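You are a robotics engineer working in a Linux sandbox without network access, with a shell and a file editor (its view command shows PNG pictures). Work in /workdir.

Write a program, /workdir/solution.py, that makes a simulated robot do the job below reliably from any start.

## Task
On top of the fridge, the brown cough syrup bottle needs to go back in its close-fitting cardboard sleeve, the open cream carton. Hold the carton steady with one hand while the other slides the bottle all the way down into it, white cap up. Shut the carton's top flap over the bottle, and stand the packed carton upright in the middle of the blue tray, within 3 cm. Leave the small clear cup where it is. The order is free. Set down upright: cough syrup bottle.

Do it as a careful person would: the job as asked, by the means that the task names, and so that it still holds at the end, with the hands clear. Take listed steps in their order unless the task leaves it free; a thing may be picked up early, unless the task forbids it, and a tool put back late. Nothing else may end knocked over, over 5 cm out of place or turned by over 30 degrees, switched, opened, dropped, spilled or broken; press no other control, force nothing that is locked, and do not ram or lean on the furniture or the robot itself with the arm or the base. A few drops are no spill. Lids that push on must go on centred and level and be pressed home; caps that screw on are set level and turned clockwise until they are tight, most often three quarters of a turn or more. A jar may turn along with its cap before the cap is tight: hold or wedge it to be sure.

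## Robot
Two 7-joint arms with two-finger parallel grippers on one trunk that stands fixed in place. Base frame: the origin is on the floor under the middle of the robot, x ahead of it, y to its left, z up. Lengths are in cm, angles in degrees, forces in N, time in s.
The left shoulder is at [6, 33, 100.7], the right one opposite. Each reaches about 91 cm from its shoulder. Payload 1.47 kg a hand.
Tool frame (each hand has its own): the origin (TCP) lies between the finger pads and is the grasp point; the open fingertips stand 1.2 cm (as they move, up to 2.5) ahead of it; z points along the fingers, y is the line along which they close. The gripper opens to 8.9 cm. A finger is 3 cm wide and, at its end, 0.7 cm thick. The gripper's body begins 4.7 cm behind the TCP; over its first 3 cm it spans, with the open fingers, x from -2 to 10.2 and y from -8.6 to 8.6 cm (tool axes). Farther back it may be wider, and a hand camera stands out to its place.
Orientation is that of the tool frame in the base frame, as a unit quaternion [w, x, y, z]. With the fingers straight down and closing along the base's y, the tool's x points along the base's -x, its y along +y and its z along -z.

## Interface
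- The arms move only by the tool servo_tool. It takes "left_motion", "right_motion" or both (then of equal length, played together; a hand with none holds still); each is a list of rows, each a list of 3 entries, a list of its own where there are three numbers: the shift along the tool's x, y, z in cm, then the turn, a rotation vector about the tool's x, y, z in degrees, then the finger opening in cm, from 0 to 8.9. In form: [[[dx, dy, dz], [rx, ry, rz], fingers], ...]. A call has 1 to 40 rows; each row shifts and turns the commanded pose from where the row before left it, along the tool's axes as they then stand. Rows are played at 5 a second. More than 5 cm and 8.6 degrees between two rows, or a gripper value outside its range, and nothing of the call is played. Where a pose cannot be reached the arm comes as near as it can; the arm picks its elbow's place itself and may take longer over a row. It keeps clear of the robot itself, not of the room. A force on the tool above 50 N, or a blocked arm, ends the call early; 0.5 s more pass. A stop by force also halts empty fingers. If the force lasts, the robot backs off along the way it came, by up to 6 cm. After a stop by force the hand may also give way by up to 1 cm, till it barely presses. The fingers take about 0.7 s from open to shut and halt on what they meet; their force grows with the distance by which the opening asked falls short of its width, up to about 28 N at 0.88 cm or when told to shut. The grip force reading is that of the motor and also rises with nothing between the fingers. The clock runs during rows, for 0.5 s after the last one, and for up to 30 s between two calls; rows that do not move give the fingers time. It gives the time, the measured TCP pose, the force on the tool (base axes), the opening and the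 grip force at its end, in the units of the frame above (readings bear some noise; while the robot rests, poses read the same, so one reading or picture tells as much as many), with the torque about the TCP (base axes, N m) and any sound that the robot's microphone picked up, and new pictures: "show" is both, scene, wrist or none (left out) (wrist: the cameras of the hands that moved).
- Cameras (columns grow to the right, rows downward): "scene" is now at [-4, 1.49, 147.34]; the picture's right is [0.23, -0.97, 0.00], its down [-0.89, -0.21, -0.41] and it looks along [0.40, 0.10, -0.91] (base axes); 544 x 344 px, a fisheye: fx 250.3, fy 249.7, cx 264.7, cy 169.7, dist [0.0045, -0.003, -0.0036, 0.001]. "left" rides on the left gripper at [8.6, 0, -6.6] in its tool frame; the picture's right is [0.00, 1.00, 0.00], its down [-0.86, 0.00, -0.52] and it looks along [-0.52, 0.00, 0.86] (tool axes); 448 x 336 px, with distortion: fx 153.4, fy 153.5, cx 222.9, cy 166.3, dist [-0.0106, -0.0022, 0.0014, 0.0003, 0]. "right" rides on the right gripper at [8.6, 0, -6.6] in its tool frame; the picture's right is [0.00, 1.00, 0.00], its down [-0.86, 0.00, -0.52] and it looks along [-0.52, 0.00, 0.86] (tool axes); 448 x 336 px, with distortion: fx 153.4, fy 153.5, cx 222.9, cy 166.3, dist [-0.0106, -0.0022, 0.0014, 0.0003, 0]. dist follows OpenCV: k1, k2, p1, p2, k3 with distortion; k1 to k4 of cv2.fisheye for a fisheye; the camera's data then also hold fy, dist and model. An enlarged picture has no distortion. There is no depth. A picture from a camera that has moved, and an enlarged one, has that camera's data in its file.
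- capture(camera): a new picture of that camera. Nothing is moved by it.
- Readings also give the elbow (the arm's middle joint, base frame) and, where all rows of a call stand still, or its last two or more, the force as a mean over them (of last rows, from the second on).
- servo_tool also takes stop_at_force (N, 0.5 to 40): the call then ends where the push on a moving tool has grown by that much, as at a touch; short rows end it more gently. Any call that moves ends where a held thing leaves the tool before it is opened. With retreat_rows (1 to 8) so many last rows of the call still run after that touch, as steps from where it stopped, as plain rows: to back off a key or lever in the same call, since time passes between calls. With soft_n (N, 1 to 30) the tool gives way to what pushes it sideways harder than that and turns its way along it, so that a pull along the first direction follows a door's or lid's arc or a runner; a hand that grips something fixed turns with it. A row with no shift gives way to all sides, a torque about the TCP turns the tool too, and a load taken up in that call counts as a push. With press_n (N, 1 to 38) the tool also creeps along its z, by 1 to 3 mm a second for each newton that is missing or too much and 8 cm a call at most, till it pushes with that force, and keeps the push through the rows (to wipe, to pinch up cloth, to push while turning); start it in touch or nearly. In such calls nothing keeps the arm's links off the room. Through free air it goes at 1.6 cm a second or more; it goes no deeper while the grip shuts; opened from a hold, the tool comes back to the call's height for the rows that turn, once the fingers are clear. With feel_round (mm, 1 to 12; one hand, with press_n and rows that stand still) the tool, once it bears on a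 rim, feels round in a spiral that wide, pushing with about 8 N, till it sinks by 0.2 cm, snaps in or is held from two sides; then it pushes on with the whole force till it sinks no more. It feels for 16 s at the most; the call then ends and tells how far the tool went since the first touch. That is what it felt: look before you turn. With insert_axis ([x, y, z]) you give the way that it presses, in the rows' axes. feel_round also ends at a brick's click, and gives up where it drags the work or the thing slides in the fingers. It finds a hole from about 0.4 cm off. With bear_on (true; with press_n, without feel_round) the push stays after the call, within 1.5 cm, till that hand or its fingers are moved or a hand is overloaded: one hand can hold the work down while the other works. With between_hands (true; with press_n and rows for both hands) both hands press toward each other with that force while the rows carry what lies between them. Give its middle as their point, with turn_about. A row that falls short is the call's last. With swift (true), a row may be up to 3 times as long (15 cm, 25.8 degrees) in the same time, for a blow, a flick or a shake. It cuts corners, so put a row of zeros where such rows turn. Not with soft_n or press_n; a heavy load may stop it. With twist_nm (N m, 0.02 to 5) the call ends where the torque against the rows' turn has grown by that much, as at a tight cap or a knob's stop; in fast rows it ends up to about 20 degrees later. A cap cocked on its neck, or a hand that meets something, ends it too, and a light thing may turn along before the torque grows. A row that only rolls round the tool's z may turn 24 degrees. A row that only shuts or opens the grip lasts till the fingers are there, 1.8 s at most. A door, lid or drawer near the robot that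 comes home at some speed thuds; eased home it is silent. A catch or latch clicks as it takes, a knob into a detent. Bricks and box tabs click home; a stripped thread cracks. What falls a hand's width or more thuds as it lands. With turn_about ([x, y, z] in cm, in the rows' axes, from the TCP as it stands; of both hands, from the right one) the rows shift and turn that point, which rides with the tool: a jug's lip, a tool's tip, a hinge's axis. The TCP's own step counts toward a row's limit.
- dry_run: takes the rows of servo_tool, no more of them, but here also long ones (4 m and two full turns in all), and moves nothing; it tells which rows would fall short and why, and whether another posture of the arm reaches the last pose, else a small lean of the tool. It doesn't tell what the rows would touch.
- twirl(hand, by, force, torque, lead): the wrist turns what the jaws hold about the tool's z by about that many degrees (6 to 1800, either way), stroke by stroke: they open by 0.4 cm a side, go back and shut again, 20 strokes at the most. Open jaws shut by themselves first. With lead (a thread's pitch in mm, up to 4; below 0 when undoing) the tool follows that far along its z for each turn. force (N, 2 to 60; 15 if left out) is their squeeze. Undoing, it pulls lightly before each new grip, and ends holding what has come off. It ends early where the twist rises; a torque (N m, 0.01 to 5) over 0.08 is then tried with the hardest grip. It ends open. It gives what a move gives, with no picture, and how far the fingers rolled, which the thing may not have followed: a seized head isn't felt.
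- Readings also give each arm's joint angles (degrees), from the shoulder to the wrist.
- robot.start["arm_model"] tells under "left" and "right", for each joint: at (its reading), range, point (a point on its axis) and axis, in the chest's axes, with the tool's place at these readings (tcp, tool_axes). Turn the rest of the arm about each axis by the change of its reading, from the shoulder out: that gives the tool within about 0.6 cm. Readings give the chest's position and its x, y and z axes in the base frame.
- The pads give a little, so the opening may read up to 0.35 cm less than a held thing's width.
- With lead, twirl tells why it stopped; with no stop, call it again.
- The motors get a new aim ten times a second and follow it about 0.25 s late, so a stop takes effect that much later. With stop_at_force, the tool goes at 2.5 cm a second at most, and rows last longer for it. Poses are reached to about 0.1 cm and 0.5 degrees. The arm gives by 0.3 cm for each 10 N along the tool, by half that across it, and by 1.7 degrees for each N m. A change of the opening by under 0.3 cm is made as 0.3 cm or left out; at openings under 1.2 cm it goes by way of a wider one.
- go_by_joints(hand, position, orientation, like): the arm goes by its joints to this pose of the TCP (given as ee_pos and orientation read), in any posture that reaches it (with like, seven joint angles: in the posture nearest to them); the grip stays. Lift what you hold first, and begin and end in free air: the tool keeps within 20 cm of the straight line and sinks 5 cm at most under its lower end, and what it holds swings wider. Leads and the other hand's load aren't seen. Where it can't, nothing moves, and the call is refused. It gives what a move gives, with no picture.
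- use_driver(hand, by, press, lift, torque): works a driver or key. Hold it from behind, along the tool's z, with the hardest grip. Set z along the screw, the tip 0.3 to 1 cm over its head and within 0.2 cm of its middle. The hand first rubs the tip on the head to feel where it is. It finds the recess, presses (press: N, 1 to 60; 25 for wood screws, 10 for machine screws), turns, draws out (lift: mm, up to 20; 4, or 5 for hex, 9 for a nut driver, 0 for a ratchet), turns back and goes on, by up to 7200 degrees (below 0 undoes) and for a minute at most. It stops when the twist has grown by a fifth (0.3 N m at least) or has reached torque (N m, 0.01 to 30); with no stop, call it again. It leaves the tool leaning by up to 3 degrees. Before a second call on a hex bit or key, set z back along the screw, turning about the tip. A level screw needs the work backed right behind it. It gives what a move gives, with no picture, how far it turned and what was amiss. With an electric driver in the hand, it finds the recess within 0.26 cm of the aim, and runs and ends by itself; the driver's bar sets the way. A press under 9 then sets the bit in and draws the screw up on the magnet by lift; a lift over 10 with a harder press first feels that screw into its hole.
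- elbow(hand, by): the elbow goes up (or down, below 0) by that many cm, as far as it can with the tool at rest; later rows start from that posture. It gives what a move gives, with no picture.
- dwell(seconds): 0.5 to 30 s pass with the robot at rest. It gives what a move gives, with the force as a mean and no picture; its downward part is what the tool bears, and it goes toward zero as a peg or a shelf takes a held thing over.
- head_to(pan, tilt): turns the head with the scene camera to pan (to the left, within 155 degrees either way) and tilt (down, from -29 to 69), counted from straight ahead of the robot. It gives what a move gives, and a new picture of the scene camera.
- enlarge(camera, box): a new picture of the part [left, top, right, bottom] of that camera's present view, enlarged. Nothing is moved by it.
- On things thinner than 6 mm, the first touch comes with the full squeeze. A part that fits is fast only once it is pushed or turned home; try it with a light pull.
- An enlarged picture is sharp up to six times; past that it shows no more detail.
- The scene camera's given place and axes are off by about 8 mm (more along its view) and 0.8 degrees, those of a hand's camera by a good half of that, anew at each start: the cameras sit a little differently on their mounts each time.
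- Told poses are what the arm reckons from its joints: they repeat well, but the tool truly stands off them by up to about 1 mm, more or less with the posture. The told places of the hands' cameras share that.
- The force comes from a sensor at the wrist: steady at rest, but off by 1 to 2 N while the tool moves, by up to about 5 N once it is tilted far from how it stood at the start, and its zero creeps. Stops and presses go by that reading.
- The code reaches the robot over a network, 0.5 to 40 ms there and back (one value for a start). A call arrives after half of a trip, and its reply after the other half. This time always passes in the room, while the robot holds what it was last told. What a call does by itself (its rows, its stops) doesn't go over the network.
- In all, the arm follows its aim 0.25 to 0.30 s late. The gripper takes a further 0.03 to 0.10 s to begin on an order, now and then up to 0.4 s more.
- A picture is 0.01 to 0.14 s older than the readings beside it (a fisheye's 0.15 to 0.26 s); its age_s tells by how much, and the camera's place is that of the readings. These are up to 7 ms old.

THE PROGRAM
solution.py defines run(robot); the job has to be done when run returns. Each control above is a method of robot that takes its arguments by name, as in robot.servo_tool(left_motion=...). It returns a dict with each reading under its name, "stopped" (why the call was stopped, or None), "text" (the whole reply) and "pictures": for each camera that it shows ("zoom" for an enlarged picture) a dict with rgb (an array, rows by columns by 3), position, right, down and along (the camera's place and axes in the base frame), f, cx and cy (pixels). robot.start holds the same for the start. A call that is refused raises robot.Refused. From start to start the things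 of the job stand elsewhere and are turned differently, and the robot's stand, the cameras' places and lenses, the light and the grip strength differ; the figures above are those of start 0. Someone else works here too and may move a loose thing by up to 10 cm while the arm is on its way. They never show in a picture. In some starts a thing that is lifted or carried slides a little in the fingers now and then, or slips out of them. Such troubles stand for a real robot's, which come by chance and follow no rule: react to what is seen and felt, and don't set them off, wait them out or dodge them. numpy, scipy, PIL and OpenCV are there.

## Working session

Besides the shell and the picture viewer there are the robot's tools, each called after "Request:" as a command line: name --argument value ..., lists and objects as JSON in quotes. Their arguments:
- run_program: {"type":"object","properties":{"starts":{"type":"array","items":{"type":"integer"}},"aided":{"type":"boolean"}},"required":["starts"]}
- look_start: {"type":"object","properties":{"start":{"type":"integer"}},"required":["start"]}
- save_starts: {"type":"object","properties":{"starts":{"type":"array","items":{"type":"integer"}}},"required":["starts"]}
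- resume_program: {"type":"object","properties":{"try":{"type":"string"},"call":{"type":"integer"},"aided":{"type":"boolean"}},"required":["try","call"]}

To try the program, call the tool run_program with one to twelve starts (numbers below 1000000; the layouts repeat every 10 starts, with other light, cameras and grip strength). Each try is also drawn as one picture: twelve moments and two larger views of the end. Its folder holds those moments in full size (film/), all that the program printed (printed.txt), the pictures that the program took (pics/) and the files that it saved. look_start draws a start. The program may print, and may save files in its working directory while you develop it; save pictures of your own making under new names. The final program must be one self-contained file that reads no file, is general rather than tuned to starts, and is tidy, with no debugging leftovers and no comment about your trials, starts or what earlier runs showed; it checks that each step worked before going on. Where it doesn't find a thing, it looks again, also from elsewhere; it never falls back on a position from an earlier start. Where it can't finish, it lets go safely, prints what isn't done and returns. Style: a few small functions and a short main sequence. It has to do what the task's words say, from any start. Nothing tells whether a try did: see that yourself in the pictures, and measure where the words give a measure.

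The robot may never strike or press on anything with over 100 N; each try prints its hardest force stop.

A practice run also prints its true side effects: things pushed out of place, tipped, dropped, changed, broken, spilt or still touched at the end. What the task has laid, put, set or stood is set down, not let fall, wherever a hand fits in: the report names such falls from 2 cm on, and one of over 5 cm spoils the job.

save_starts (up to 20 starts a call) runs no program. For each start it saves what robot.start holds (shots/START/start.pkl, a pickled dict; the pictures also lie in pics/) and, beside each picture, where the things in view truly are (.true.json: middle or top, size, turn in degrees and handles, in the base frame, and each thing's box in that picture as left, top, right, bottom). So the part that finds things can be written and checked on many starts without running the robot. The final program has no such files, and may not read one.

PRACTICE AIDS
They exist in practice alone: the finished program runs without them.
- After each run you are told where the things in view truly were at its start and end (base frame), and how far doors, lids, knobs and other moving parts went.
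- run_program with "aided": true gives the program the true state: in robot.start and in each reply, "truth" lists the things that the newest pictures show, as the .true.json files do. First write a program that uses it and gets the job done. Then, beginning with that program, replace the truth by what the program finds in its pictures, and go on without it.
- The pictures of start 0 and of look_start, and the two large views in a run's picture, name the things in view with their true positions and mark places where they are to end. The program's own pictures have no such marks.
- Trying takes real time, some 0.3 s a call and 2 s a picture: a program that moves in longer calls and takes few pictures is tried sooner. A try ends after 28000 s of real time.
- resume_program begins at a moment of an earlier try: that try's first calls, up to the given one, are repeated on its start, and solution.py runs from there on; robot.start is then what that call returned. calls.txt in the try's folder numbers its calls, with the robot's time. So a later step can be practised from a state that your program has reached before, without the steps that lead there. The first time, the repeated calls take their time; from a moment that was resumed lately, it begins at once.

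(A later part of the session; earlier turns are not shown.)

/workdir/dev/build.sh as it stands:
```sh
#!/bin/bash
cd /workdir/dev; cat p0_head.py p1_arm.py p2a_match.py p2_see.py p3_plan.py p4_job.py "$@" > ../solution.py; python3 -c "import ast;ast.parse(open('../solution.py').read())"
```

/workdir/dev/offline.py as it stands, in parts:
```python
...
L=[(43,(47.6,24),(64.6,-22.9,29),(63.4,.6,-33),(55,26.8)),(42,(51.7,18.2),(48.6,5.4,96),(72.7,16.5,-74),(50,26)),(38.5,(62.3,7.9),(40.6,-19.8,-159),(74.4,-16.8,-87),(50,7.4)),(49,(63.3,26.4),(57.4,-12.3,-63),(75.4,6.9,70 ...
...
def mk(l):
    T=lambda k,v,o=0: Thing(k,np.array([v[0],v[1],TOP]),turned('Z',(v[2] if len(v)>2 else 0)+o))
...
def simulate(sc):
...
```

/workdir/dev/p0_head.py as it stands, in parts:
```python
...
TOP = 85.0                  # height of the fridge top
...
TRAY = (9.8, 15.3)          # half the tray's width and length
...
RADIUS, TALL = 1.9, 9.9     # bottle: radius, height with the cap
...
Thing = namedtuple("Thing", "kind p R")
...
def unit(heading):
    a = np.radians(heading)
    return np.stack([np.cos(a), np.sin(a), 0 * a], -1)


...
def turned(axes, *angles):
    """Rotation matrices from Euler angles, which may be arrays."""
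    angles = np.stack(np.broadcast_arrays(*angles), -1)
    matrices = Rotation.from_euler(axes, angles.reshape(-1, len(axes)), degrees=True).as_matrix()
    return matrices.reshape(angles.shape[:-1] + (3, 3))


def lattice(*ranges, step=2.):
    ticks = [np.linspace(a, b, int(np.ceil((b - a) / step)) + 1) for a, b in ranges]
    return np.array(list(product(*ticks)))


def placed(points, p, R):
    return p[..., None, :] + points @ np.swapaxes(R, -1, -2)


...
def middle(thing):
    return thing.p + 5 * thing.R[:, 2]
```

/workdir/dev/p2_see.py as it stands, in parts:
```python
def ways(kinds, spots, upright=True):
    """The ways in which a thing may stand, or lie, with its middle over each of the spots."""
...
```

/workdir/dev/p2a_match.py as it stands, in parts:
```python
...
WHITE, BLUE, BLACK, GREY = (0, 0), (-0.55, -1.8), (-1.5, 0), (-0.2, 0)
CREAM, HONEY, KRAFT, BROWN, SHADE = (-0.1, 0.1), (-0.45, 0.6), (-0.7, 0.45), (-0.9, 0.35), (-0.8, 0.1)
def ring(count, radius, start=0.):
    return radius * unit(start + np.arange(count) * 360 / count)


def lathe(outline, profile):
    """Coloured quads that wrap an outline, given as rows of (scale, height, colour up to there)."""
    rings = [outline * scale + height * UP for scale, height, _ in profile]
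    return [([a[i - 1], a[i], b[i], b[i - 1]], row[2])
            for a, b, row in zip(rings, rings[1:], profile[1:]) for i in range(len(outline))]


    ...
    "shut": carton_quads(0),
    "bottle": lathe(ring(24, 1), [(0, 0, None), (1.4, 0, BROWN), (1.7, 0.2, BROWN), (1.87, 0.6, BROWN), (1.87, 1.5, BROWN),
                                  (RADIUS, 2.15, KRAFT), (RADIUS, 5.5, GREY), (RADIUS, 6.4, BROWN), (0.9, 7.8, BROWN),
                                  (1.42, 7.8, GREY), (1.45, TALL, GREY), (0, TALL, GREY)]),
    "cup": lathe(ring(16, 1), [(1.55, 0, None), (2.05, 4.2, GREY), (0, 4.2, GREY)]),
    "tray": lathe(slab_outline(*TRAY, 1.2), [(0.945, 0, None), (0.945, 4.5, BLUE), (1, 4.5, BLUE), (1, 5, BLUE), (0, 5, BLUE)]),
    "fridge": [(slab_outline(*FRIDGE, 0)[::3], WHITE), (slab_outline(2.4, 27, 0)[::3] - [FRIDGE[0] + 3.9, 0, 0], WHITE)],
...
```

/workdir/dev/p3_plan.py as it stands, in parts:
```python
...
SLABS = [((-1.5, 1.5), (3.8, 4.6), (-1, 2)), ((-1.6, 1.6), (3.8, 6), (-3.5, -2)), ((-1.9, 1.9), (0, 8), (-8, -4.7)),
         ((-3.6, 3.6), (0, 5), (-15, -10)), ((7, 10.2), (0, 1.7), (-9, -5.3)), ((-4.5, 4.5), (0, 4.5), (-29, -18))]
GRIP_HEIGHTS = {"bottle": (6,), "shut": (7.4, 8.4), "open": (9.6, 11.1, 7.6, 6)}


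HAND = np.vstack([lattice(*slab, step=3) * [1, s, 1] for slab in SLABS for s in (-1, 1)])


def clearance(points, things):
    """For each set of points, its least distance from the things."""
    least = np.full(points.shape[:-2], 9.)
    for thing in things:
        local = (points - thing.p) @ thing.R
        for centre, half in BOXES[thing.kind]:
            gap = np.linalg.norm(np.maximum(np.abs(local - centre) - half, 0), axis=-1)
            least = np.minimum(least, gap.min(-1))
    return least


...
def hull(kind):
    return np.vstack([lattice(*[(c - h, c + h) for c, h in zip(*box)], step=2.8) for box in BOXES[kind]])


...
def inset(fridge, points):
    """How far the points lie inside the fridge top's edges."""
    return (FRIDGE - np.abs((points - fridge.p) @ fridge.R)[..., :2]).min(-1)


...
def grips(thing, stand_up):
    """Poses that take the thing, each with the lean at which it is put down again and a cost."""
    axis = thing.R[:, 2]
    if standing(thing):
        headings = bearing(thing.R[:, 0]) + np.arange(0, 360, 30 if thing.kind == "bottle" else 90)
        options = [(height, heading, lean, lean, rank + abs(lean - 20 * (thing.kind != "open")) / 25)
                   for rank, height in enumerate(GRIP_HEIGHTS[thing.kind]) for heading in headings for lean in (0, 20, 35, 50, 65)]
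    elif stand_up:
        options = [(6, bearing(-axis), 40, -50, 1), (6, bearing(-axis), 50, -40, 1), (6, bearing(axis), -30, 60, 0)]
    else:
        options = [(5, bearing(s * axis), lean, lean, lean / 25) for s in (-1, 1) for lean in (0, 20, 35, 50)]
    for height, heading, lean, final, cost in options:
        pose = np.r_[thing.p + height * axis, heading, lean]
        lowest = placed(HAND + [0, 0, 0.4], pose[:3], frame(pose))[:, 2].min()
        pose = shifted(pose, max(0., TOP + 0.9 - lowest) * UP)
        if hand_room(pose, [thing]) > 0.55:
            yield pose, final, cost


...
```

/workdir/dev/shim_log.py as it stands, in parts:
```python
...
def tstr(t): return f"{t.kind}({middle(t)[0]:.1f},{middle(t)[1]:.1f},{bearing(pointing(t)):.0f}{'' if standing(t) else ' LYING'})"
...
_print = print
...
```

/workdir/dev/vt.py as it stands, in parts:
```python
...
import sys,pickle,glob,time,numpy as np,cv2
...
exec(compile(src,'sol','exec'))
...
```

```bash
cd /workdir/dev; python3 - <<'E'
s=open('p2a_match.py').read()
old=s[s.index('    "bottle": lathe('):s.index('    "cup": lathe(')]
new='''    "bottle": lathe(ring(24, 1), [(0, 0, None), (1.4, 0, BROWN), (1.7, 0.2, BROWN), (1.87, 0.6, BROWN),
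                                  (1.87, 1.5, BROWN), (RADIUS, 2.15, KRAFT), (RADIUS, 5.8, GREY), (RADIUS, 6, BROWN),
                                  (1.7, 6.8, BROWN), (1.1, 8.1, BROWN), (1.44, 8.1, GREY), (1.44, TALL, GREY),
                                  (0, TALL, GREY)]),
'''
s=s.replace(old,new)
open('p2a_match.py','w').write(s)
E
cat t3.py; cat t6.py; cat vt.py; cat offline.py
```

```text
from vt import *
def one(f):
    d=load(f); v=View(d['pic']); t0=time.time(); out={}
    fr=v.locate([Thing('fridge',np.array([x,2,TOP]),np.eye(3)) for x in (58,68,78)],7,.7,turn=1.5)
    l=int(f.split('start')[1].split('/')[0])%10
    out['fridge']=(fr.score,(fr.thing.p-[FRONT[l]+26.5,FY[l],TOP])[:2],0)
    cells=fr.thing.p+lattice((-16.5,16.5),(-16.5,16.5),(0,0),step=16.5)
    for name,kinds in (('carton',('shut','open') if d['packed'] else ('open',)),('bottle',('bottle',)),('tray',('tray',)),('cup',('cup',))):
        t=true(d,kinds[0]); blur=1 if name=='tray' else .4
        fit=v.locate(ways(kinds,cells),8.5,blur)
        if name=='carton':
            fits=sorted([v.locate([Thing(k,fit.thing.p,turned('Z',a)@fit.thing.R)],1,.4) for k in kinds for a in (0,90,180,270)],key=lambda x:-x.score)
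            out['nomargin'+t.kind]=(fits[0].score-[x for x in fits[1:] if not d['packed'] or x.thing.kind!=fits[0].thing.kind][0].score,0,0); fit=fits[0]
        if name=='bottle' and d['packed']:
            out['nobottle']=(fit.score,np.zeros(2),0); fit=v.locate(ways(kinds,cells,False),8.5,blur); out['nobottle_lying']=(fit.score,np.zeros(2),0); continue
        if t is None: out['no'+name]=(fit.score,np.zeros(2),0); continue
        yaw=wrap(bearing(fit.thing.R[:,0])-bearing(t.R[:,0]))
        yaw={'tray':wrap(2*yaw)/2,'open':yaw,'shut':wrap(4*yaw)/4}.get(t.kind,0)+1000*(fit.thing.kind!=t.kind)
        out[t.kind]=(fit.score,(fit.thing.p-t.p)[:2],yaw); v.hide(fit.thing)
        if name in('cup','tray'): out['no2'+name]=(v.locate(ways(kinds,cells),8.5,blur).score,np.zeros(2),0)
    return f.split('start')[1][:-11],out,time.time()-t0
F=[f for f in sorted(glob.glob('/workdir/runs/0[01][089]*/d*survey.pkl')) if load(f)['truth']['carton']['tilt']<10]
R=pmap(one,F); pickle.dump(R,open('/tmp/t3.pkl','wb'))
print(len(R),np.mean([r[2] for r in R]))
for k in ('fridge','open','nomarginopen','shut','nomarginshut','bottle','nobottle','nobottle_lying','tray','no2tray','cup','nocup','no2cup'):
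    A=[(r[0],)+r[1][k]+(np.mean([r[1][j][1] for j in ('open','shut','bottle','tray') if j in r[1]],0),) for r in R if k in r[1]]
    if not A: continue
    s=np.sort([a[1] for a in A]).round(1); print(k,len(A),'scores',s[:12 if k=='cup' else 4],np.median(s).round(2),s[-3:])
    if k[:2]=='no': continue
    res=np.array([np.linalg.norm(a[2]-a[4]) for a in A]); print('   residual',np.sort(res)[[len(A)//2,-3,-2,-1]],[(a[0],round(float(a[1]),1),a[2].round(1).tolist(),round(a[3])) for a,e in zip(A,res) if e>2.5 or abs(a[3])>6][:14])
from vt import *
def q(f): return 100*f.score/(f.length+10)
def tool(d):
    p=d['pic']; return Thing('fingers',d['pose'][:3],frame(d['pose']))
def run1(folder):
    off={}; out=[]
    for f in sorted(glob.glob(folder+'/d*inspect.pkl')+glob.glob(folder+'/d*held.pkl')+glob.glob(folder+'/d*carried.pkl')):
        d=load(f); tag=d['tag']; fg=tool(d); rng=np.random.default_rng(d['n'])
        if tag=='inspect':
            k=d['thing'][0]; t=true(d,k); side=(np.subtract(d['pic']['position'],0)[1]>0,); 
            side=tuple(np.round(d['pic']['rgb'].shape[:1]))
            v=View(d['pic']); fs=0
            if k!='tray':
                fit=v.refine(fg,[.45]*3+[0]*3,[.4,.25,.12,.06]); o=(fg.p-fit.thing.p)@fg.R; fs=fit.score
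            v=View(d['pic'],fg.R@o)
            g=t._replace(p=t.p+np.r_[rng.uniform(-2,2,2),0]*(4 if k=='tray' else 1),R=turned('Z',rng.uniform(-5,5))@t.R)
            if k=='tray': fit=v.locate([g._replace(R=turned('Z',a)@g.R) for a in range(0,180,15)],11,1); far=0
            else:
                fit=v.locate([g._replace(R=turned('Z',a)@g.R) for a in (-10,0,10)],3.5,.3)
                far=max(q(v.locate([g._replace(p=t.p+8*unit(a),R=turned('Z',r)@g.R) for r in (-10,0,10)],3.5,.3)) for a in (0,120,240))
            e=fit.thing; yaw=wrap(2*(bearing(e.R[:,0])-bearing(t.R[:,0])))/2*(k!='bottle')
            out.append((f.split('start')[1][:-12],k,round(d['pose'][4]),q(fit),far,((middle(e)-middle(t))@turned('Z',d['pose'][3]))[:2],yaw,fs,o))
            if k=='open' and d['pose'][4]>68: hold=(e,fg.R@o)
        elif tag=='held':
            v=View(d['pic'],hold[1]); t=true(d,'open')
            fits=[v.locate([hold[0]._replace(R=turned('Z',a)@hold[0].R)],.8,.12,.15,1,2) for a in (0,90,180,270)]; c=fits[0].thing
            top=lambda t:t.p+RIM*t.R[:,2]
            out.append((f.split('start')[1][:-9],'held',70,fits[0].score,max(x.score for x in fits[1:]),((top(c)-top(t))@t.R)[:2],(top(c)-top(t))[2],0,o))
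        else:
            v=View(d['pic'],hold[1]); b=true(d,'bottle'); t=true(d,'open')
            if b.p[2]-top(t)[2]>1.3: continue
            g=b._replace(p=b.p+top(c)-top(t)+rng.uniform(-1,1,3)*[.4,.4,.2])
            fit=v.locate([g._replace(p=g.p+z*UP) for z in (-.9,-.6,-.3,0,.3)],.8,.11,.15,0,0)
            out.append((f.split('start')[1][:-12],'carried',70,fit.score,v.locate([g._replace(p=g.p+2*t.R[:,1])],.7,.1,.15,0,0).score,((fit.thing.p-top(c)-b.p+top(t))@t.R)[:2],(fit.thing.p-top(c)-b.p+top(t))[2],0,o))
    return out
R=sum(pmap(run1,sorted(glob.glob('/workdir/runs/0[01][089]*'))),[]); pickle.dump(R,open('/tmp/t6.pkl','wb'))
for k in ('open','shut','bottle','tray','held','carried'):
  for lean in sorted({r[2] for r in R if r[1]==k}):
    r=[x for x in R if x[1]==k and x[2]==lean]; E=np.array([x[5] for x in r]); sc=np.array([x[3] for x in r])
    print(k,lean,len(r),f"score {np.sort(sc)[:2].round(1)} med {np.median(sc):.1f} false {max(x[4] for x in r):.1f} fingers {min(x[7] for x in r):.1f}",'mean',E.mean(0),'max',np.abs(E).max(0),'yaw/z',round(max(abs(x[6]) for x in r),1))
for x in R:
    if np.abs(x[5]).max()>.7 or abs(x[6])>4: print(x[:3],np.round(x[3:5],1),x[5],round(x[6]),round(x[7],1),x[8])
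# vision test helpers
import os; os.environ["OMP_NUM_THREADS"]="1"; os.environ["OPENBLAS_NUM_THREADS"]="1"
import sys,pickle,glob,time,numpy as np,cv2
src=''.join(open('/workdir/dev/'+f).read() for f in ('p0_head.py','p2a_match.py','p2_see.py','p3_plan.py'))
exec(compile(src,'sol','exec'))
from view import sheet
np.set_printoptions(precision=2,suppress=True,linewidth=170)
def load(f): return pickle.load(open(f if f[0]=='/' else '/workdir/runs/'+f,'rb'))
def true(d,kind):
    T=d['truth']; t=T.get('carton' if kind in('open','shut') else 'tray_top' if kind=='tray' else kind)
    if t is None: return None
    if kind=='tray': return Thing(kind,np.r_[t['top'][:2],TOP],turned('Z',t['yaw']))
    return Thing(kind,np.r_[t['centre'][:2],t['foot_top_z'][0]],turned('Z',t['yaw']+90))
def draw(d,things,s=1,bias=0.):
    v=View(d['pic'],bias); im=cv2.resize(d['pic']['rgb'],None,fx=s,fy=s,interpolation=cv2.INTER_CUBIC)
    for t in things:
        pts,_,_=contours(t.kind,(v.eye-t.p)@t.R,0.25 if t.kind not in('tray','fridge') else 1)
        for u in (np.column_stack(v.project(pts,t.p,t.R))+.5)*s-.5: cv2.circle(im,tuple(np.round(u*8).astype(int).tolist()),6,(255,0,0),-1,cv2.LINE_AA,3)
    return im
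def crop(im,d,t,half,s=1):
    v=View(d['pic']); c=np.ravel(v.project(np.array([[0,0,5.]]),t.p,t.R))*s; r=int(half*v.f/np.linalg.norm(middle(t)-v.eye)*s)
    return cv2.getRectSubPix(im,(2*r,2*r),tuple(c.tolist()))
cv2.setNumThreads(1)
def pmap(f,xs):
    import multiprocessing as mp
    with mp.Pool(2) as p: return p.map(f,xs,1)
FRONT=[42.3,37.3,37.6,46.7,47,32.5,37.8,42.8,42.3,47.4]; FY=[2,2,2,7,2,2,2,2,-3,2]
import sys,time,os; sys.path.insert(0,'/workdir'); os.chdir('/tmp')
import pickle, solution as S, numpy as np
from solution import *
class Rb:
    start=pickle.load(open('/workdir/shots/0/start.pkl','rb'))
    def dry_run(s,**k): return {}
arms=Arm(Rb(),'right'),Arm(Rb(),'left')
for a in arms: a.pose=a.rest; a.R=frame(a.rest)
L=[(43,(47.6,24),(64.6,-22.9,29),(63.4,.6,-33),(55,26.8)),(42,(51.7,18.2),(48.6,5.4,96),(72.7,16.5,-74),(50,26)),(38.5,(62.3,7.9),(40.6,-19.8,-159),(74.4,-16.8,-87),(50,7.4)),(49,(63.3,26.4),(57.4,-12.3,-63),(75.4,6.9,70),(71,27)),(46,(50.5,-.2),(61.6,-22,92),(83.4,9.2,-166),(62.9,22)),(35,(61,20.9),(42.2,-16.6,155),(61.9,-8.3,-11),(51.9,22)),(42,(47.8,25.4),(52.8,-10,-89),(72.8,-2.4,1),(50,16.4)),(42,(49.2,-2.7),(70.7,-17.9,27),(80.4,2,180),(63.4,22)),(41,(45.1,13.5),(49.6,-13.8,126),(76.4,3.1,86),(55,7.8)),(46,(83.7,21.2),(65.6,10.9,54),(81.4,-2.9,-176),(66.2,22))]
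FRONT=[42.3,37.3,37.6,46.7,47,32.5,37.8,42.8,42.3,47.4]; FY=[2,2,2,7,2,2,2,2,-3,2]
def mk(l):
    T=lambda k,v,o=0: Thing(k,np.array([v[0],v[1],TOP]),turned('Z',(v[2] if len(v)>2 else 0)+o))
    return dict(fridge=T('fridge',(FRONT[L.index(l)]+26.5,FY[L.index(l)])),bottle=T('bottle',l[1]),carton=T('open',l[2],90),tray=T('tray',l[3]),cup=T('cup',l[4]))
def simulate(sc):
    out=[]; sc=dict(sc)
    for k in range(8):
        try:
            if sc['carton'].kind=='shut':
                if in_tray(sc): return True,out
                plan=plan_towards(arms,sc,'carton',sc['tray'].p[None]+.3*UP,[0])
            else: plan=plan_arranging(arms,sc)
        except Trouble as t: out.append(str(t)); break
        if not plan:
            out.append('pack:'+roles(arms,sc)[0].side[0]); sc.pop('bottle',0); sc['carton']=sc['carton']._replace(kind='shut'); continue
        name,arm,grip,w,end=plan; l=in_hand(sc[name],grip); R=frame(end); sc[name]=Thing(l.kind,end[:3]+R@l.p,R@l.R)
        out.append(f"{name[0]}:{arm.side[0]} l{grip[4]:.0f} up{w[0,2]-grip[2]:.0f}{'~' if np.linalg.norm(w[1,:2]-w[::2,:2].mean(0))>1 else ''} {tstr(sc[name])[len(sc[name].kind):]}")
    return False,out
if __name__=='__main__':
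  for i,l in enumerate(L):
    t=time.time(); S._print(i,*simulate(mk(l)),round(time.time()-t,1))
```

```bash
cd /workdir/dev; timeout 560 python3 t3.py
```

```text
97 4.702998144110453
fridge 97 scores [80.1 80.5 80.5 81.1] 123.9 [156.4 156.8 157. ]
   residual [0.3  1.39 1.48 1.78] []
open 53 scores [13.  14.3 15.3 15.8] 21.4 [26.3 27.1 27.5]
   residual [0.23 0.62 0.74 0.98] []
nomarginopen 53 scores [2.1 2.8 3.9 4.1] 11.4 [15.8 16.7 17.4]
shut 44 scores [15.6 15.9 16.7 16.8] 24.45 [27.5 28.  28.8]
   residual [0.2  0.5  0.63 0.85] []
nomarginshut 44 scores [4.8 5.1 5.3 5.4] 7.55 [9.3 9.6 9.6]
bottle 53 scores [ 8.9  9.5  9.7 10.3] 13.3 [16.  16.  16.9]
   residual [0.27 0.68 0.69 0.89] []
nobottle 44 scores [-1.9 -1.9 -1.9 -1.8] -0.25 [2.3 2.5 2.6]
nobottle_lying 44 scores [0.3 0.5 0.5 0.6] 1.5 [2.4 2.9 3. ]
tray 97 scores [21.1 22.7 25.9 26.2] 33.7 [50.3 50.5 50.6]
   residual [0.27 0.89 1.2  1.3 ] []
no2tray 97 scores [-15.6 -15.4 -15.4 -15.1] -9.9 [1.8 2.4 7. ]
cup 94 scores [0.9 1.1 1.3 1.3 1.5 1.6 1.8 2.  2.7 3.  3.8 4.1] 6.75 [8.9 9.  9.3]
   residual [ 0.32  1.22  1.3  59.19] [('0/d01', 1.6, [32.4, -50.4], 0)]
nocup 3 scores [1.7 2.1 6. ] 2.1 [1.7 2.1 6. ]
no2cup 94 scores [0.3 0.4 0.4 0.4] 1.0 [1.9 2.  2. ]
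```

```bash
cd /workdir/dev; sed -i 's/^def q(f): .*/def q(f): return f.score/' t6.py; timeout 560 python3 t6.py
```

```text
open 0 36 score [ 9.4 11.1] med 15.6 false 4.6 fingers 2.5 mean [-0.02  0.  ] max [0.29 0.15] yaw/z 1.5
open 20 4 score [11.5 15.7] med 15.8 false 4.2 fingers 3.3 mean [-0.05 -0.02] max [0.08 0.07] yaw/z 0.9
open 65 4 score [18.1 19.3] med 20.0 false 4.6 fingers 6.3 mean [-0.09  0.03] max [0.14 0.1 ] yaw/z 0.5
open 70 46 score [17.5 21. ] med 26.8 false 2.6 fingers 3.4 mean [-0.04 -0.02] max [0.45 0.19] yaw/z 1.2
shut 20 18 score [11.5 11.6] med 15.2 false 2.1 fingers 4.2 mean [-0.03 -0.01] max [0.15 0.24] yaw/z 0.9
shut 35 14 score [11.2 12.7] med 13.9 false 4.4 fingers 4.6 mean [-0.01 -0.02] max [0.08 0.11] yaw/z 1.4
shut 50 18 score [10.8 12.6] med 17.4 false 4.6 fingers 3.6 mean [-0.03 -0.04] max [0.17 0.15] yaw/z 1.0
bottle 0 58 score [5.9 6. ] med 8.3 false 2.3 fingers 0.6 mean [0.01 0.03] max [0.24 0.3 ] yaw/z 0.0
bottle 50 4 score [8.2 8.6] med 8.7 false 0.4 fingers 6.8 mean [-0.15  0.13] max [0.24 0.17] yaw/z 0.0
tray 20 8 score [23.9 24.7] med 29.5 false 0.0 fingers 0.0 mean [ 0.12 -0.03] max [0.28 0.16] yaw/z 1.2
tray 35 6 score [21.5 24.3] med 26.2 false 0.0 fingers 0.0 mean [0.15 0.  ] max [0.29 0.12] yaw/z 1.1
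tray 50 8 score [22.9 23.8] med 26.7 false 0.0 fingers 0.0 mean [-0.05  0.11] max [0.33 0.29] yaw/z 0.7
held 70 23 score [16.7 17.9] med 20.9 false 15.8 fingers 0.0 mean [-0.05 -0.03] max [0.26 0.16] yaw/z 0.3
carried 70 19 score [4.2 4.6] med 5.8 false 5.8 fingers 0.0 mean [0.06 0.05] max [0.18 0.16] yaw/z 0.2
```

```bash
cd /workdir/dev; python3 - <<'E'
s=open('p3_plan.py').read()
old=s[s.index('GRIP_HEIGHTS = '):s.index('def clearance')]
new='''HAND = np.vstack([lattice(*slab, step=3) * [1, s, 1] for slab in SLABS for s in (-1, 1)])
# Grips on a standing thing, best first: heights and leans. In between, the camera would see only the bottle's cap.
GRIPS = {"bottle": ([6], [0, 50, 65]), "shut": ([7.4, 8.4], [20, 35, 0, 50, 65]),
         "open": ([9.6, 11.1, 7.6, 6], [0, 20, 35, 50, 65])}


'''
s=s.replace(old,new)
old=s[s.index('        options = [(height, heading, lean, lean, rank'):s.index('    elif stand_up:')]
new='''        heights, leans = GRIPS[thing.kind]
        options = [(height, heading, lean, lean, heights.index(height) + abs(lean - leans[0]) / 25)
                   for height, lean, heading in product(heights, leans, headings)]
'''
s=s.replace(old,new)
open('p3_plan.py','w').write(s)
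E
./build.sh shim_log.py; python3 offline.py
cat > fuzz.py <<'E'
import os; os.environ["OMP_NUM_THREADS"]="1"; os.environ["OPENBLAS_NUM_THREADS"]="1"
from offline import *
import multiprocessing as mp
mode=sys.argv[1]; N=int(sys.argv[2]); S0=int(sys.argv[3]) if len(sys.argv)>3 else 0
def ok(sc,name):
    t=sc[name]; pts=placed(hull(t.kind),t.p,t.R)
    if inset(sc['fridge'],pts[pts[:,2]<TOP+5]).min()<(0.5 if name!='tray' else -1): return False
    for n,o in sc.items():
        if n in (name,'fridge'): continue
        if clearance(pts,[o])<1: return False
    for n in ('carton','bottle','cup'):
        if n in sc and (np.abs((middle(sc[n])-sc['tray'].p)@sc['tray'].R)[:2]-TRAY).max()<0: return False
    return True
def make(seed):
    rng=np.random.default_rng(seed); base=mk(L[seed%10])
    while True:
        sc=dict(base)
        name=rng.choice(['carton','bottle','tray','cup'] if mode=='move' else [mode.split('_')[0]])
        t=sc[name]; p=t.p+rng.uniform(3,10)*unit(rng.uniform(0,360))
        if mode=='move': sc[name]=Thing(t.kind,p,turned('Z',rng.uniform(-20,20))@t.R)
        else:
            kind='shut' if mode.endswith('shut') else t.kind
            if kind=='shut': sc.pop('bottle'); p=np.array([rng.uniform(45,70),rng.uniform(-15,15),TOP])
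            w=ways([kind],[p],False); sc[name]=w[rng.integers(len(w))]
            if kind=='open' and sc[name].R[2,0]<-.5: continue
        if ok(sc,name): return sc,name
def one(seed):
    sc,name=make(seed); t=time.time(); r=simulate(sc); return seed,name,tstr(sc[name]),r,time.time()-t
if __name__=='__main__':
    with mp.Pool(2) as p: R=p.map(one,range(S0,S0+N),1)
    S._print('ok',sum(r[3][0] for r in R),'of',N,'steps',np.bincount([len(r[3][1]) for r in R]),'time',max(r[4] for r in R))
    for r in R:
        if not r[3][0] or len(r[3][1])>5: S._print(r[:3],r[3][1][:5])
E
timeout 400 python3 fuzz.py move 200
```

```text
0 True ['c:r l0 up11 (48.3,9.1,30)', 'pack:r', 'c:l l20 up11 (63.4,0.6,61)'] 1.1
1 True ['c:l l0 up5 (50.5,4.4,40)', 'pack:r', 'c:l l20 up11 (72.7,16.5,76)'] 1.4
2 True ['b:l l0 up5 (50.8,18.6,12)', 'c:r l0 up5 (48.4,-2.8,35)', 'pack:r', 'c:r l35 up11 (74.4,-16.8,13)'] 3.5
3 True ['c:r l0 up5 (52.7,-2.5,33)', 'pack:r', 'c:l l35 up11 (75.4,6.9,69)'] 1.1
4 True ['b:l l0 up5 (53.0,23.4,18)', 'c:r l0 up5 (53.0,-0.4,50)', 'pack:r', 'c:l l50 up11 (83.4,9.2,73)'] 2.2
5 True ['c:r l0 up5 (45.7,6.8,15)', 'pack:r', 'c:r l20 up11 (61.9,-8.3,24)'] 1.5
6 True ['c:r l0 up5 (48.6,4.4,41)', 'pack:r', 'c:r l35 up11 (72.8,-2.4,25)'] 2.3
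7 True ['b:l l0 up5 (48.8,21.0,14)', 'c:r l65 up5~ (53.6,2.0,66)', 'pack:r', 'c:l l50 up11 (80.4,2.0,67)'] 2.4
8 True ['c:r l0 up5 (50.7,-0.6,66)', 'pack:r', 'c:r l50 up11 (76.4,3.1,27)'] 1.2
9 True ['b:l l50 up11 (55.8,23.4,19)', 'c:l l0 up5 (55.8,9.1,40)', 'pack:r', 'c:r l50 up11 (81.4,-2.9,22)'] 1.9
ok 190 of 200 steps [  0   7   4 108  81] time 4.499114036560059
(19, np.str_('bottle'), 'bottle(82.7,16.1,11)') ['c:l l0 up5 (55.8,6.8,39)', 'there is no way to take the bottle']
(27, np.str_('carton'), 'open(73.4,-21.2,133)') ['b:l l0 up5 (48.8,21.0,14)', 'there is no way to take the carton']
(30, np.str_('carton'), 'open(69.6,-19.6,123)') ['there is no way to take the carton']
(50, np.str_('tray'), 'tray(60.7,5.7,-48)') ['there is no room to fill the carton']
(130, np.str_('tray'), 'tray(62.2,3.9,-37)') ['there is no room to fill the carton']
(133, np.str_('tray'), 'tray(69.9,2.5,80)') ['there is no room to fill the carton']
(150, np.str_('tray'), 'tray(61.4,5.4,-29)') ['there is no room to fill the carton']
(160, np.str_('tray'), 'tray(58.6,6.2,-39)') ['there is no room to fill the carton']
(180, np.str_('tray'), 'tray(59.2,-0.1,-41)') ['there is no room to fill the carton']
(187, np.str_('tray'), 'tray(75.0,1.8,172)') ['b:l l0 up5 (48.8,21.0,14)', 'there is no way to take the carton']
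```

Request:
run_program --starts '[24,25,26,27,28,29,30,31,32,33,34,35]'

```text
start 24: the program ran to its end; ended at 490 s after 276 calls; force stops 0; side effects: none; picture: runs/012_start24/film.png
truly, at the start (base frame, cm): cough syrup bottle middle [50.5, -0.2, 89.8], turned -32.0 degrees; opened cough syrup carton middle [61.6, -22.0, 90.3], turned 92.0 degrees; opened cough syrup carton top [61.6, -22.0, 85.3], turned 92.0 degrees; cough syrup carton flap middle [57.9, -22.1, 97.6], turned to 125.0 degrees (shut 0.0, open 170.0); blue stock tray top [83.4, 9.2, 85.3], turned -166.0 degrees; lid middle [50.5, -0.2, 94.2], turned -32.0 degrees; dosing cup middle [62.9, 22.0, 87.1], turned -180.0 degrees
truly, at the end (base frame, cm): cough syrup bottle middle [52.8, 20.8, 89.8], turned -11.0 degrees; opened cough syrup carton middle [52.9, 1.4, 90.3], turned 126.0 degrees; opened cough syrup carton top [52.9, 1.4, 85.3], turned 126.0 degrees; cough syrup carton flap middle [49.6, -1.0, 97.4], turned to 134.7 degrees (shut 0.0, open 170.0); blue stock tray top [83.4, 9.2, 85.3], turned -166.0 degrees; lid middle [52.8, 20.8, 94.2], turned -11.0 degrees
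truly, parts that move: cough syrup carton flap turns from 0 (shut) to 170 (open) degrees: 125 at the start, 125 to 134.7 on the way, 134.7 at the end; top supply chest drawer slides from 0 (shut) to 445 (open) mm: 0 at the start, 0 to 0 on the way, 0 at the end
Looking again: stopped in row 12 (right hand): the held thing left the tool; the commanded
Looking again: stopped in row 7 (right hand): the held thing left the tool; the commanded 
Looking again: a thing is no longer where it was seen
Looking again: a thing is no longer where it was seen
Looking again: a thing is no longer where it was seen
Looking again: a thing is no longer where it was seen
Looking again: a thing is no longer where it was seen
Looking again: a thing is no longer where it was seen
Looking again: a thing is no longer where it was seen
Looking again: a thing is no longer where it was seen
Looking again: a thing is no longer where it was seen
Looking again: a thing is no longer where it was seen
Looking again: a thing is no longer where it was seen
Looking again: a thing is no longer where it was seen
Not done: the bottle is not in the carton.

start 25: the program ran to its end; ended at 211 s after 133 calls; force stops 0; side effects: none; picture: runs/012_start25/film.png
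truly, at the start (base frame, cm): cough syrup bottle middle [61.0, 20.9, 89.8], turned 6.0 degrees; opened cough syrup carton middle [42.2, -16.6, 90.3], turned 155.0 degrees; opened cough syrup carton top [42.2, -16.6, 85.3], turned 155.0 degrees; cough syrup carton flap middle [40.6, -20.0, 97.6], turned to 125.0 degrees (shut 0.0, open 170.0); blue stock tray top [61.9, -8.3, 85.3], turned -11.0 degrees; lid middle [61.0, 20.9, 94.2], turned 6.0 degrees; dosing cup middle [51.9, 22.0, 87.1], turned -180.0 degrees; blue stock tray middle [61.9, -8.3, 87.5], turned -11.0 degrees
truly, at the end (base frame, cm): cough syrup bottle middle [62.2, -8.3, 90.6], turned 46.0 degrees; opened cough syrup carton middle [62.2, -8.4, 90.7], turned -67.0 degrees; opened cough syrup carton top [62.2, -8.4, 85.7], turned -67.0 degrees; cough syrup carton flap middle [62.2, -8.4, 96.2], turned to -0.0 degrees (shut 0.0, open 170.0); blue stock tray top [61.9, -8.3, 85.3], turned -11.0 degrees; dosing cup middle [51.9, 22.0, 87.1], turned -180.0 degrees
truly, parts that move: cough syrup carton flap turns from 0 (shut) to 170 (open) degrees: 125 at the start, -0 to 126 on the way, -0 at the end; light switch rocker turns from -7 (shut) to 7 (open) degrees: 7 at the start, 7 to 7 on the way, 7 at the end; door lever turns from 0 (shut) to 40 (open) degrees: -0 at the start, -0 to -0 on the way, -0 at the end
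Looking again: stopped in row 8 (right hand): the held thing left the tool; the commanded 
Done: the packed carton stands in the middle of the tray.

start 26: the program ran to its end; ended at 180 s after 99 calls; force stops 0; side effects: none; picture: runs/012_start26/film.png
truly, at the start (base frame, cm): cough syrup bottle middle [47.8, 25.4, 89.8], turned 146.0 degrees; opened cough syrup carton middle [52.8, -10.0, 90.3], turned -89.0 degrees; opened cough syrup carton top [52.8, -10.0, 85.3], turned -89.0 degrees; cough syrup carton flap middle [56.6, -9.9, 97.6], turned to 125.0 degrees (shut 0.0, open 170.0); blue stock tray top [72.8, -2.4, 85.3], turned 1.0 degrees; lid middle [47.8, 25.4, 94.2], turned 146.0 degrees; dosing cup middle [50.0, 16.4, 87.1], turned -180.0 degrees
truly, at the end (base frame, cm): cough syrup bottle middle [48.1, 16.7, 86.9], turned -19.0 degrees; opened cough syrup carton middle [48.8, 2.7, 90.3], turned -50.0 degrees; opened cough syrup carton top [48.8, 2.7, 85.3], turned -50.0 degrees; cough syrup carton flap middle [51.7, 5.1, 97.6], turned to 125.3 degrees (shut 0.0, open 170.0); blue stock tray top [72.8, -2.4, 85.3], turned 1.0 degrees; dosing cup middle [52.1, 15.7, 87.1], turned 174.0 degrees; lid middle [46.7, 12.5, 86.9], turned -19.0 degrees
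truly, parts that move: cough syrup carton flap turns from 0 (shut) to 170 (open) degrees: 125 at the start, 125 to 125.3 on the way, 125.3 at the end; light switch rocker turns from -7 (shut) to 7 (open) degrees: 7 at the start, 7 to 7 on the way, 7 at the end
Looking again: stopped in row 11 (left hand): the held thing left the tool; the commanded 
Looking again: there is no way to take the bottle
Looking again: there is no way to take the bottle
Looking again: there is no way to take the bottle
Looking again: there is no way to take the bottle
Looking again: there is no way to take the bottle
Looking again: there is no way to take the bottle
Looking again: there is no way to take the bottle
Looking again: there is no way to take the bottle
Looking again: there is no way to take the bottle
Looking again: there is no way to take the bottle
Looking again: there is no way to take the bottle
Looking again: there is no way to take the bottle
Looking again: there is no way to take the bottle
Looking again: there is no way to take the bottle
Not done: the bottle is not in the carton.

start 27: the program ran to its end; ended at 234 s after 140 calls; force stops 0; side effects: none; picture: runs/012_start27/film.png
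truly, at the start (base frame, cm): cough syrup bottle middle [49.2, -2.7, 89.8], turned -83.0 degrees; opened cough syrup carton middle [70.7, -17.9, 90.3], turned 27.0 degrees; opened cough syrup carton top [70.7, -17.9, 85.3], turned 27.0 degrees; cough syrup carton flap middle [69.0, -14.5, 97.6], turned to 125.0 degrees (shut 0.0, open 170.0); blue stock tray top [80.4, 2.0, 85.3], turned -180.0 degrees; lid middle [49.2, -2.7, 94.2], turned -83.0 degrees; dosing cup middle [63.4, 22.0, 87.1], turned -180.0 degrees
truly, at the end (base frame, cm): cough syrup bottle middle [80.6, 1.8, 90.6], turned -6.0 degrees; opened cough syrup carton middle [80.5, 1.9, 90.7], turned -66.0 degrees; opened cough syrup carton top [80.5, 1.9, 85.7], turned -66.0 degrees; cough syrup carton flap middle [80.5, 1.9, 96.2], turned to -0.0 degrees (shut 0.0, open 170.0); blue stock tray top [80.4, 2.0, 85.3], turned -180.0 degrees
truly, parts that move: cough syrup carton flap turns from 0 (shut) to 170 (open) degrees: 125 at the start, -0 to 125.6 on the way, -0 at the end; top supply chest drawer slides from 0 (shut) to 445 (open) mm: 0 at the start, 0 to 0 on the way, 0 at the end; light switch rocker turns from -7 (shut) to 7 (open) degrees: 7 at the start, 7 to 7 on the way, 7 at the end
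Done: the packed carton stands in the middle of the tray.

start 28: the program ran to its end; ended at 187 s after 116 calls; force stops 0; side effects: none; picture: runs/012_start28/film.png
truly, at the start (base frame, cm): cough syrup bottle middle [45.1, 13.5, 89.8], turned -114.0 degrees; opened cough syrup carton middle [49.6, -13.8, 90.3], turned 126.0 degrees; opened cough syrup carton top [49.6, -13.8, 85.3], turned 126.0 degrees; cough syrup carton flap middle [46.6, -16.0, 97.6], turned to 125.0 degrees (shut 0.0, open 170.0); blue stock tray top [76.4, 3.1, 85.3], turned 86.0 degrees; lid middle [45.1, 13.5, 94.2], turned -114.0 degrees; dosing cup middle [55.0, 7.8, 87.1], turned -180.0 degrees
truly, at the end (base frame, cm): opened cough syrup carton middle [76.7, 3.0, 90.7], turned -23.0 degrees; opened cough syrup carton top [76.7, 3.0, 85.7], turned -23.0 degrees; cough syrup carton flap middle [76.7, 3.0, 96.2], turned to -0.0 degrees (shut 0.0, open 170.0); blue stock tray top [76.4, 3.1, 85.3], turned 86.0 degrees
truly, parts that move: cough syrup carton flap turns from 0 (shut) to 170 (open) degrees: 125 at the start, -0 to 125.6 on the way, -0 at the end; light switch rocker turns from -7 (shut) to 7 (open) degrees: 7 at the start, 7 to 7 on the way, 7 at the end
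Done: the packed carton stands in the middle of the tray.

start 29: the program ran to its end; ended at 277 s after 165 calls; force stops 0; side effects: none; picture: runs/012_start29/film.png
truly, at the start (base frame, cm): cough syrup bottle middle [83.7, 21.2, 89.8], turned -129.0 degrees; opened cough syrup carton middle [65.6, 10.9, 90.3], turned 54.0 degrees; opened cough syrup carton top [65.6, 10.9, 85.3], turned 54.0 degrees; cough syrup carton flap middle [62.6, 13.1, 97.6], turned to 125.0 degrees (shut 0.0, open 170.0); blue stock tray top [81.4, -2.9, 85.3], turned -176.0 degrees
truly, at the end (base frame, cm): cough syrup bottle middle [81.7, -2.7, 90.6], turned -75.0 degrees; opened cough syrup carton middle [81.7, -2.6, 90.7], turned -69.0 degrees; opened cough syrup carton top [81.7, -2.6, 85.7], turned -69.0 degrees; cough syrup carton flap middle [81.7, -2.6, 96.2], turned to -0.0 degrees (shut 0.0, open 170.0); blue stock tray top [81.4, -2.9, 85.3], turned -176.0 degrees
truly, parts that move: cough syrup carton flap turns from 0 (shut) to 170 (open) degrees: 125 at the start, -0 to 125.6 on the way, -0 at the end; light switch rocker turns from -7 (shut) to 7 (open) degrees: 7 at the start, 7 to 7 on the way, 7 at the end; door lever turns from 0 (shut) to 40 (open) degrees: -0 at the start, -0 to -0 on the way, -0 at the end
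Looking again: the right hand fell short
Done: the packed carton stands in the middle of the tray.

start 30: the program ran to its end; ended at 193 s after 119 calls; force stops 0; side effects: none; picture: runs/012_start30/film.png
truly, at the start (base frame, cm): cough syrup bottle middle [47.6, 24.0, 89.8], turned 179.0 degrees; opened cough syrup carton middle [64.6, -22.9, 90.3], turned 29.0 degrees; opened cough syrup carton top [64.6, -22.9, 85.3], turned 29.0 degrees; cough syrup carton flap middle [62.8, -19.6, 97.6], turned to 125.0 degrees (shut 0.0, open 170.0); blue stock tray top [63.4, 0.6, 85.3], turned -33.0 degrees; lid middle [47.6, 24.0, 94.2], turned 179.0 degrees; dosing cup middle [55.0, 26.8, 87.1], turned -180.0 degrees; blue stock tray middle [63.4, 0.6, 87.5], turned -33.0 degrees
truly, at the end (base frame, cm): opened cough syrup carton middle [63.4, 0.5, 90.7], turned -30.0 degrees; opened cough syrup carton top [63.4, 0.5, 85.7], turned -30.0 degrees; cough syrup carton flap middle [63.4, 0.5, 96.2], turned to -0.0 degrees (shut 0.0, open 170.0); blue stock tray top [63.4, 0.6, 85.3], turned -33.0 degrees; dosing cup middle [55.0, 26.8, 87.1], turned -180.0 degrees
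truly, parts that move: cough syrup carton flap turns from 0 (shut) to 170 (open) degrees: 125 at the start, -0 to 125.6 on the way, -0 at the end; top supply chest drawer slides from 0 (shut) to 445 (open) mm: 0 at the start, 0 to 0 on the way, 0 at the end; light switch rocker turns from -7 (shut) to 7 (open) degrees: 7 at the start, 7 to 7 on the way, 7 at the end
Done: the packed carton stands in the middle of the tray.

start 31: the program ran to its end; ended at 188 s after 117 calls; force stops 0; side effects: none; picture: runs/012_start31/film.png
truly, at the start (base frame, cm): cough syrup bottle middle [51.7, 18.2, 89.8], turned -138.0 degrees; opened cough syrup carton middle [48.6, 5.4, 90.3], turned 96.0 degrees; opened cough syrup carton top [48.6, 5.4, 85.3], turned 96.0 degrees; cough syrup carton flap middle [44.9, 5.0, 97.6], turned to 125.0 degrees (shut 0.0, open 170.0); blue stock tray top [72.7, 16.5, 85.3], turned -74.0 degrees; lid middle [51.7, 18.2, 94.2], turned -138.0 degrees; dosing cup middle [50.0, 26.0, 87.1], turned -180.0 degrees
truly, at the end (base frame, cm): opened cough syrup carton middle [72.6, 16.6, 90.7], turned -14.0 degrees; opened cough syrup carton top [72.6, 16.6, 85.7], turned -14.0 degrees; cough syrup carton flap middle [72.6, 16.6, 96.2], turned to -0.0 degrees (shut 0.0, open 170.0); blue stock tray top [72.7, 16.5, 85.3], turned -74.0 degrees; dosing cup middle [50.0, 26.0, 87.1], turned -180.0 degrees
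truly, parts that move: cough syrup carton flap turns from 0 (shut) to 170 (open) degrees: 125 at the start, -0 to 125.5 on the way, -0 at the end; light switch rocker turns from -7 (shut) to 7 (open) degrees: 7 at the start, 7 to 7 on the way, 7 at the end; door lever turns from 0 (shut) to 40 (open) degrees: -0 at the start, -0 to -0 on the way, -0 at the end
Done: the packed carton stands in the middle of the tray.

start 32: the program ran to its end; ended at 224 s after 139 calls; force stops 0; side effects: none; picture: runs/012_start32/film.png
truly, at the start (base frame, cm): cough syrup bottle middle [62.3, 7.9, 89.8], turned -168.0 degrees; opened cough syrup carton middle [40.6, -19.8, 90.3], turned -159.0 degrees; opened cough syrup carton top [40.6, -19.8, 85.3], turned -159.0 degrees; cough syrup carton flap middle [42.0, -23.3, 97.6], turned to 125.0 degrees (shut 0.0, open 170.0); blue stock tray top [74.4, -16.8, 85.3], turned -87.0 degrees; lid middle [62.3, 7.9, 94.2], turned -168.0 degrees; dosing cup middle [50.0, 7.4, 87.1], turned -180.0 degrees
truly, at the end (base frame, cm): cough syrup bottle middle [74.4, -16.8, 90.6], turned -115.0 degrees; opened cough syrup carton middle [74.4, -16.7, 90.7], turned -77.0 degrees; opened cough syrup carton top [74.4, -16.7, 85.7], turned -77.0 degrees; cough syrup carton flap middle [74.4, -16.7, 96.2], turned to -0.0 degrees (shut 0.0, open 170.0); blue stock tray top [74.4, -16.8, 85.3], turned -87.0 degrees
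truly, parts that move: cough syrup carton flap turns from 0 (shut) to 170 (open) degrees: 125 at the start, 0 to 125.5 on the way, -0 at the end; light switch rocker turns from -7 (shut) to 7 (open) degrees: 7 at the start, 7 to 7 on the way, 7 at the end
Done: the packed carton stands in the middle of the tray.

start 33: the program ran to its end; ended at 239 s after 154 calls; force stops 0; side effects: none; picture: runs/012_start33/film.png
truly, at the start (base frame, cm): cough syrup bottle middle [63.3, 26.4, 89.8], turned 177.0 degrees; opened cough syrup carton middle [57.4, -12.3, 90.3], turned -63.0 degrees; opened cough syrup carton top [57.4, -12.3, 85.3], turned -63.0 degrees; cough syrup carton flap middle [60.7, -10.6, 97.6], turned to 125.0 degrees (shut 0.0, open 170.0); blue stock tray top [75.4, 6.9, 85.3], turned 70.0 degrees; lid middle [63.3, 26.4, 94.2], turned 177.0 degrees
truly, at the end (base frame, cm): opened cough syrup carton middle [75.9, 7.0, 90.7], turned -110.0 degrees; opened cough syrup carton top [75.9, 7.0, 85.7], turned -110.0 degrees; cough syrup carton flap middle [75.9, 7.0, 96.2], turned to -0.0 degrees (shut 0.0, open 170.0); blue stock tray top [75.4, 6.9, 85.3], turned 70.0 degrees
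truly, parts that move: cough syrup carton flap turns from 0 (shut) to 170 (open) degrees: 125 at the start, -0 to 125.6 on the way, -0 at the end; light switch rocker turns from -7 (shut) to 7 (open) degrees: 7 at the start, 7 to 7 on the way, 7 at the end
Looking again: stopped in row 11 (left hand): the held thing left the tool; the commanded 
Looking again: stopped in row 8 (left hand): the held thing left the tool; the commanded p
Done: the packed carton stands in the middle of the tray.

start 34: the program ran to its end; ended at 228 s after 139 calls; force stops 0; side effects: none; picture: runs/012_start34/film.png
truly, at the start (base frame, cm): cough syrup bottle middle [50.5, -0.2, 89.8], turned -32.0 degrees; opened cough syrup carton middle [61.6, -22.0, 90.3], turned 92.0 degrees; opened cough syrup carton top [61.6, -22.0, 85.3], turned 92.0 degrees; cough syrup carton flap middle [57.9, -22.1, 97.6], turned to 125.0 degrees (shut 0.0, open 170.0); blue stock tray top [83.4, 9.2, 85.3], turned -166.0 degrees; lid middle [50.5, -0.2, 94.2], turned -32.0 degrees
truly, at the end (base frame, cm): opened cough syrup carton middle [83.7, 9.3, 90.7], turned -17.0 degrees; opened cough syrup carton top [83.7, 9.3, 85.7], turned -17.0 degrees; cough syrup carton flap middle [83.7, 9.3, 96.2], turned to -0.0 degrees (shut 0.0, open 170.0); blue stock tray top [83.4, 9.2, 85.3], turned -166.0 degrees
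truly, parts that move: cough syrup carton flap turns from 0 (shut) to 170 (open) degrees: 125 at the start, -0 to 125.6 on the way, -0 at the end; top supply chest drawer slides from 0 (shut) to 445 (open) mm: 0 at the start, 0 to 0 on the way, 0 at the end; light switch rocker turns from -7 (shut) to 7 (open) degrees: 7 at the start, 7 to 7 on the way, 7 at the end; door lever turns from 0 (shut) to 40 (open) degrees: -0 at the start, -0 to -0 on the way, -0 at the end
Done: the packed carton stands in the middle of the tray.

start 35: the program ran to its end; ended at 218 s after 137 calls; force stops 0; side effects: none; picture: runs/012_start35/film.png
truly, at the start (base frame, cm): cough syrup bottle middle [61.0, 20.9, 89.8], turned 6.0 degrees; opened cough syrup carton middle [42.2, -16.6, 90.3], turned 155.0 degrees; opened cough syrup carton top [42.2, -16.6, 85.3], turned 155.0 degrees; cough syrup carton flap middle [40.6, -20.0, 97.6], turned to 125.0 degrees (shut 0.0, open 170.0); blue stock tray top [61.9, -8.3, 85.3], turned -11.0 degrees; lid middle [61.0, 20.9, 94.2], turned 6.0 degrees; dosing cup middle [51.9, 22.0, 87.1], turned -180.0 degrees
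truly, at the end (base frame, cm): cough syrup bottle middle [62.0, -8.0, 90.6], turned 47.0 degrees; opened cough syrup carton middle [62.1, -8.1, 90.7], turned -66.0 degrees; opened cough syrup carton top [62.1, -8.1, 85.7], turned -66.0 degrees; cough syrup carton flap middle [62.1, -8.1, 96.2], turned to -0.0 degrees (shut 0.0, open 170.0); blue stock tray top [61.9, -8.3, 85.3], turned -11.0 degrees; dosing cup middle [51.9, 22.0, 87.1], turned -180.0 degrees
truly, parts that move: cough syrup carton flap turns from 0 (shut) to 170 (open) degrees: 125 at the start, -0 to 125.8 on the way, -0 at the end; light switch rocker turns from -7 (shut) to 7 (open) degrees: 7 at the start, 7 to 7 on the way, 7 at the end; door lever turns from 0 (shut) to 40 (open) degrees: -0 at the start, -0 to -0 on the way, -0 at the end
Looking again: stopped in row 10 (right hand): the held thing left the tool; the commanded
Done: the packed carton stands in the middle of the tray.
```

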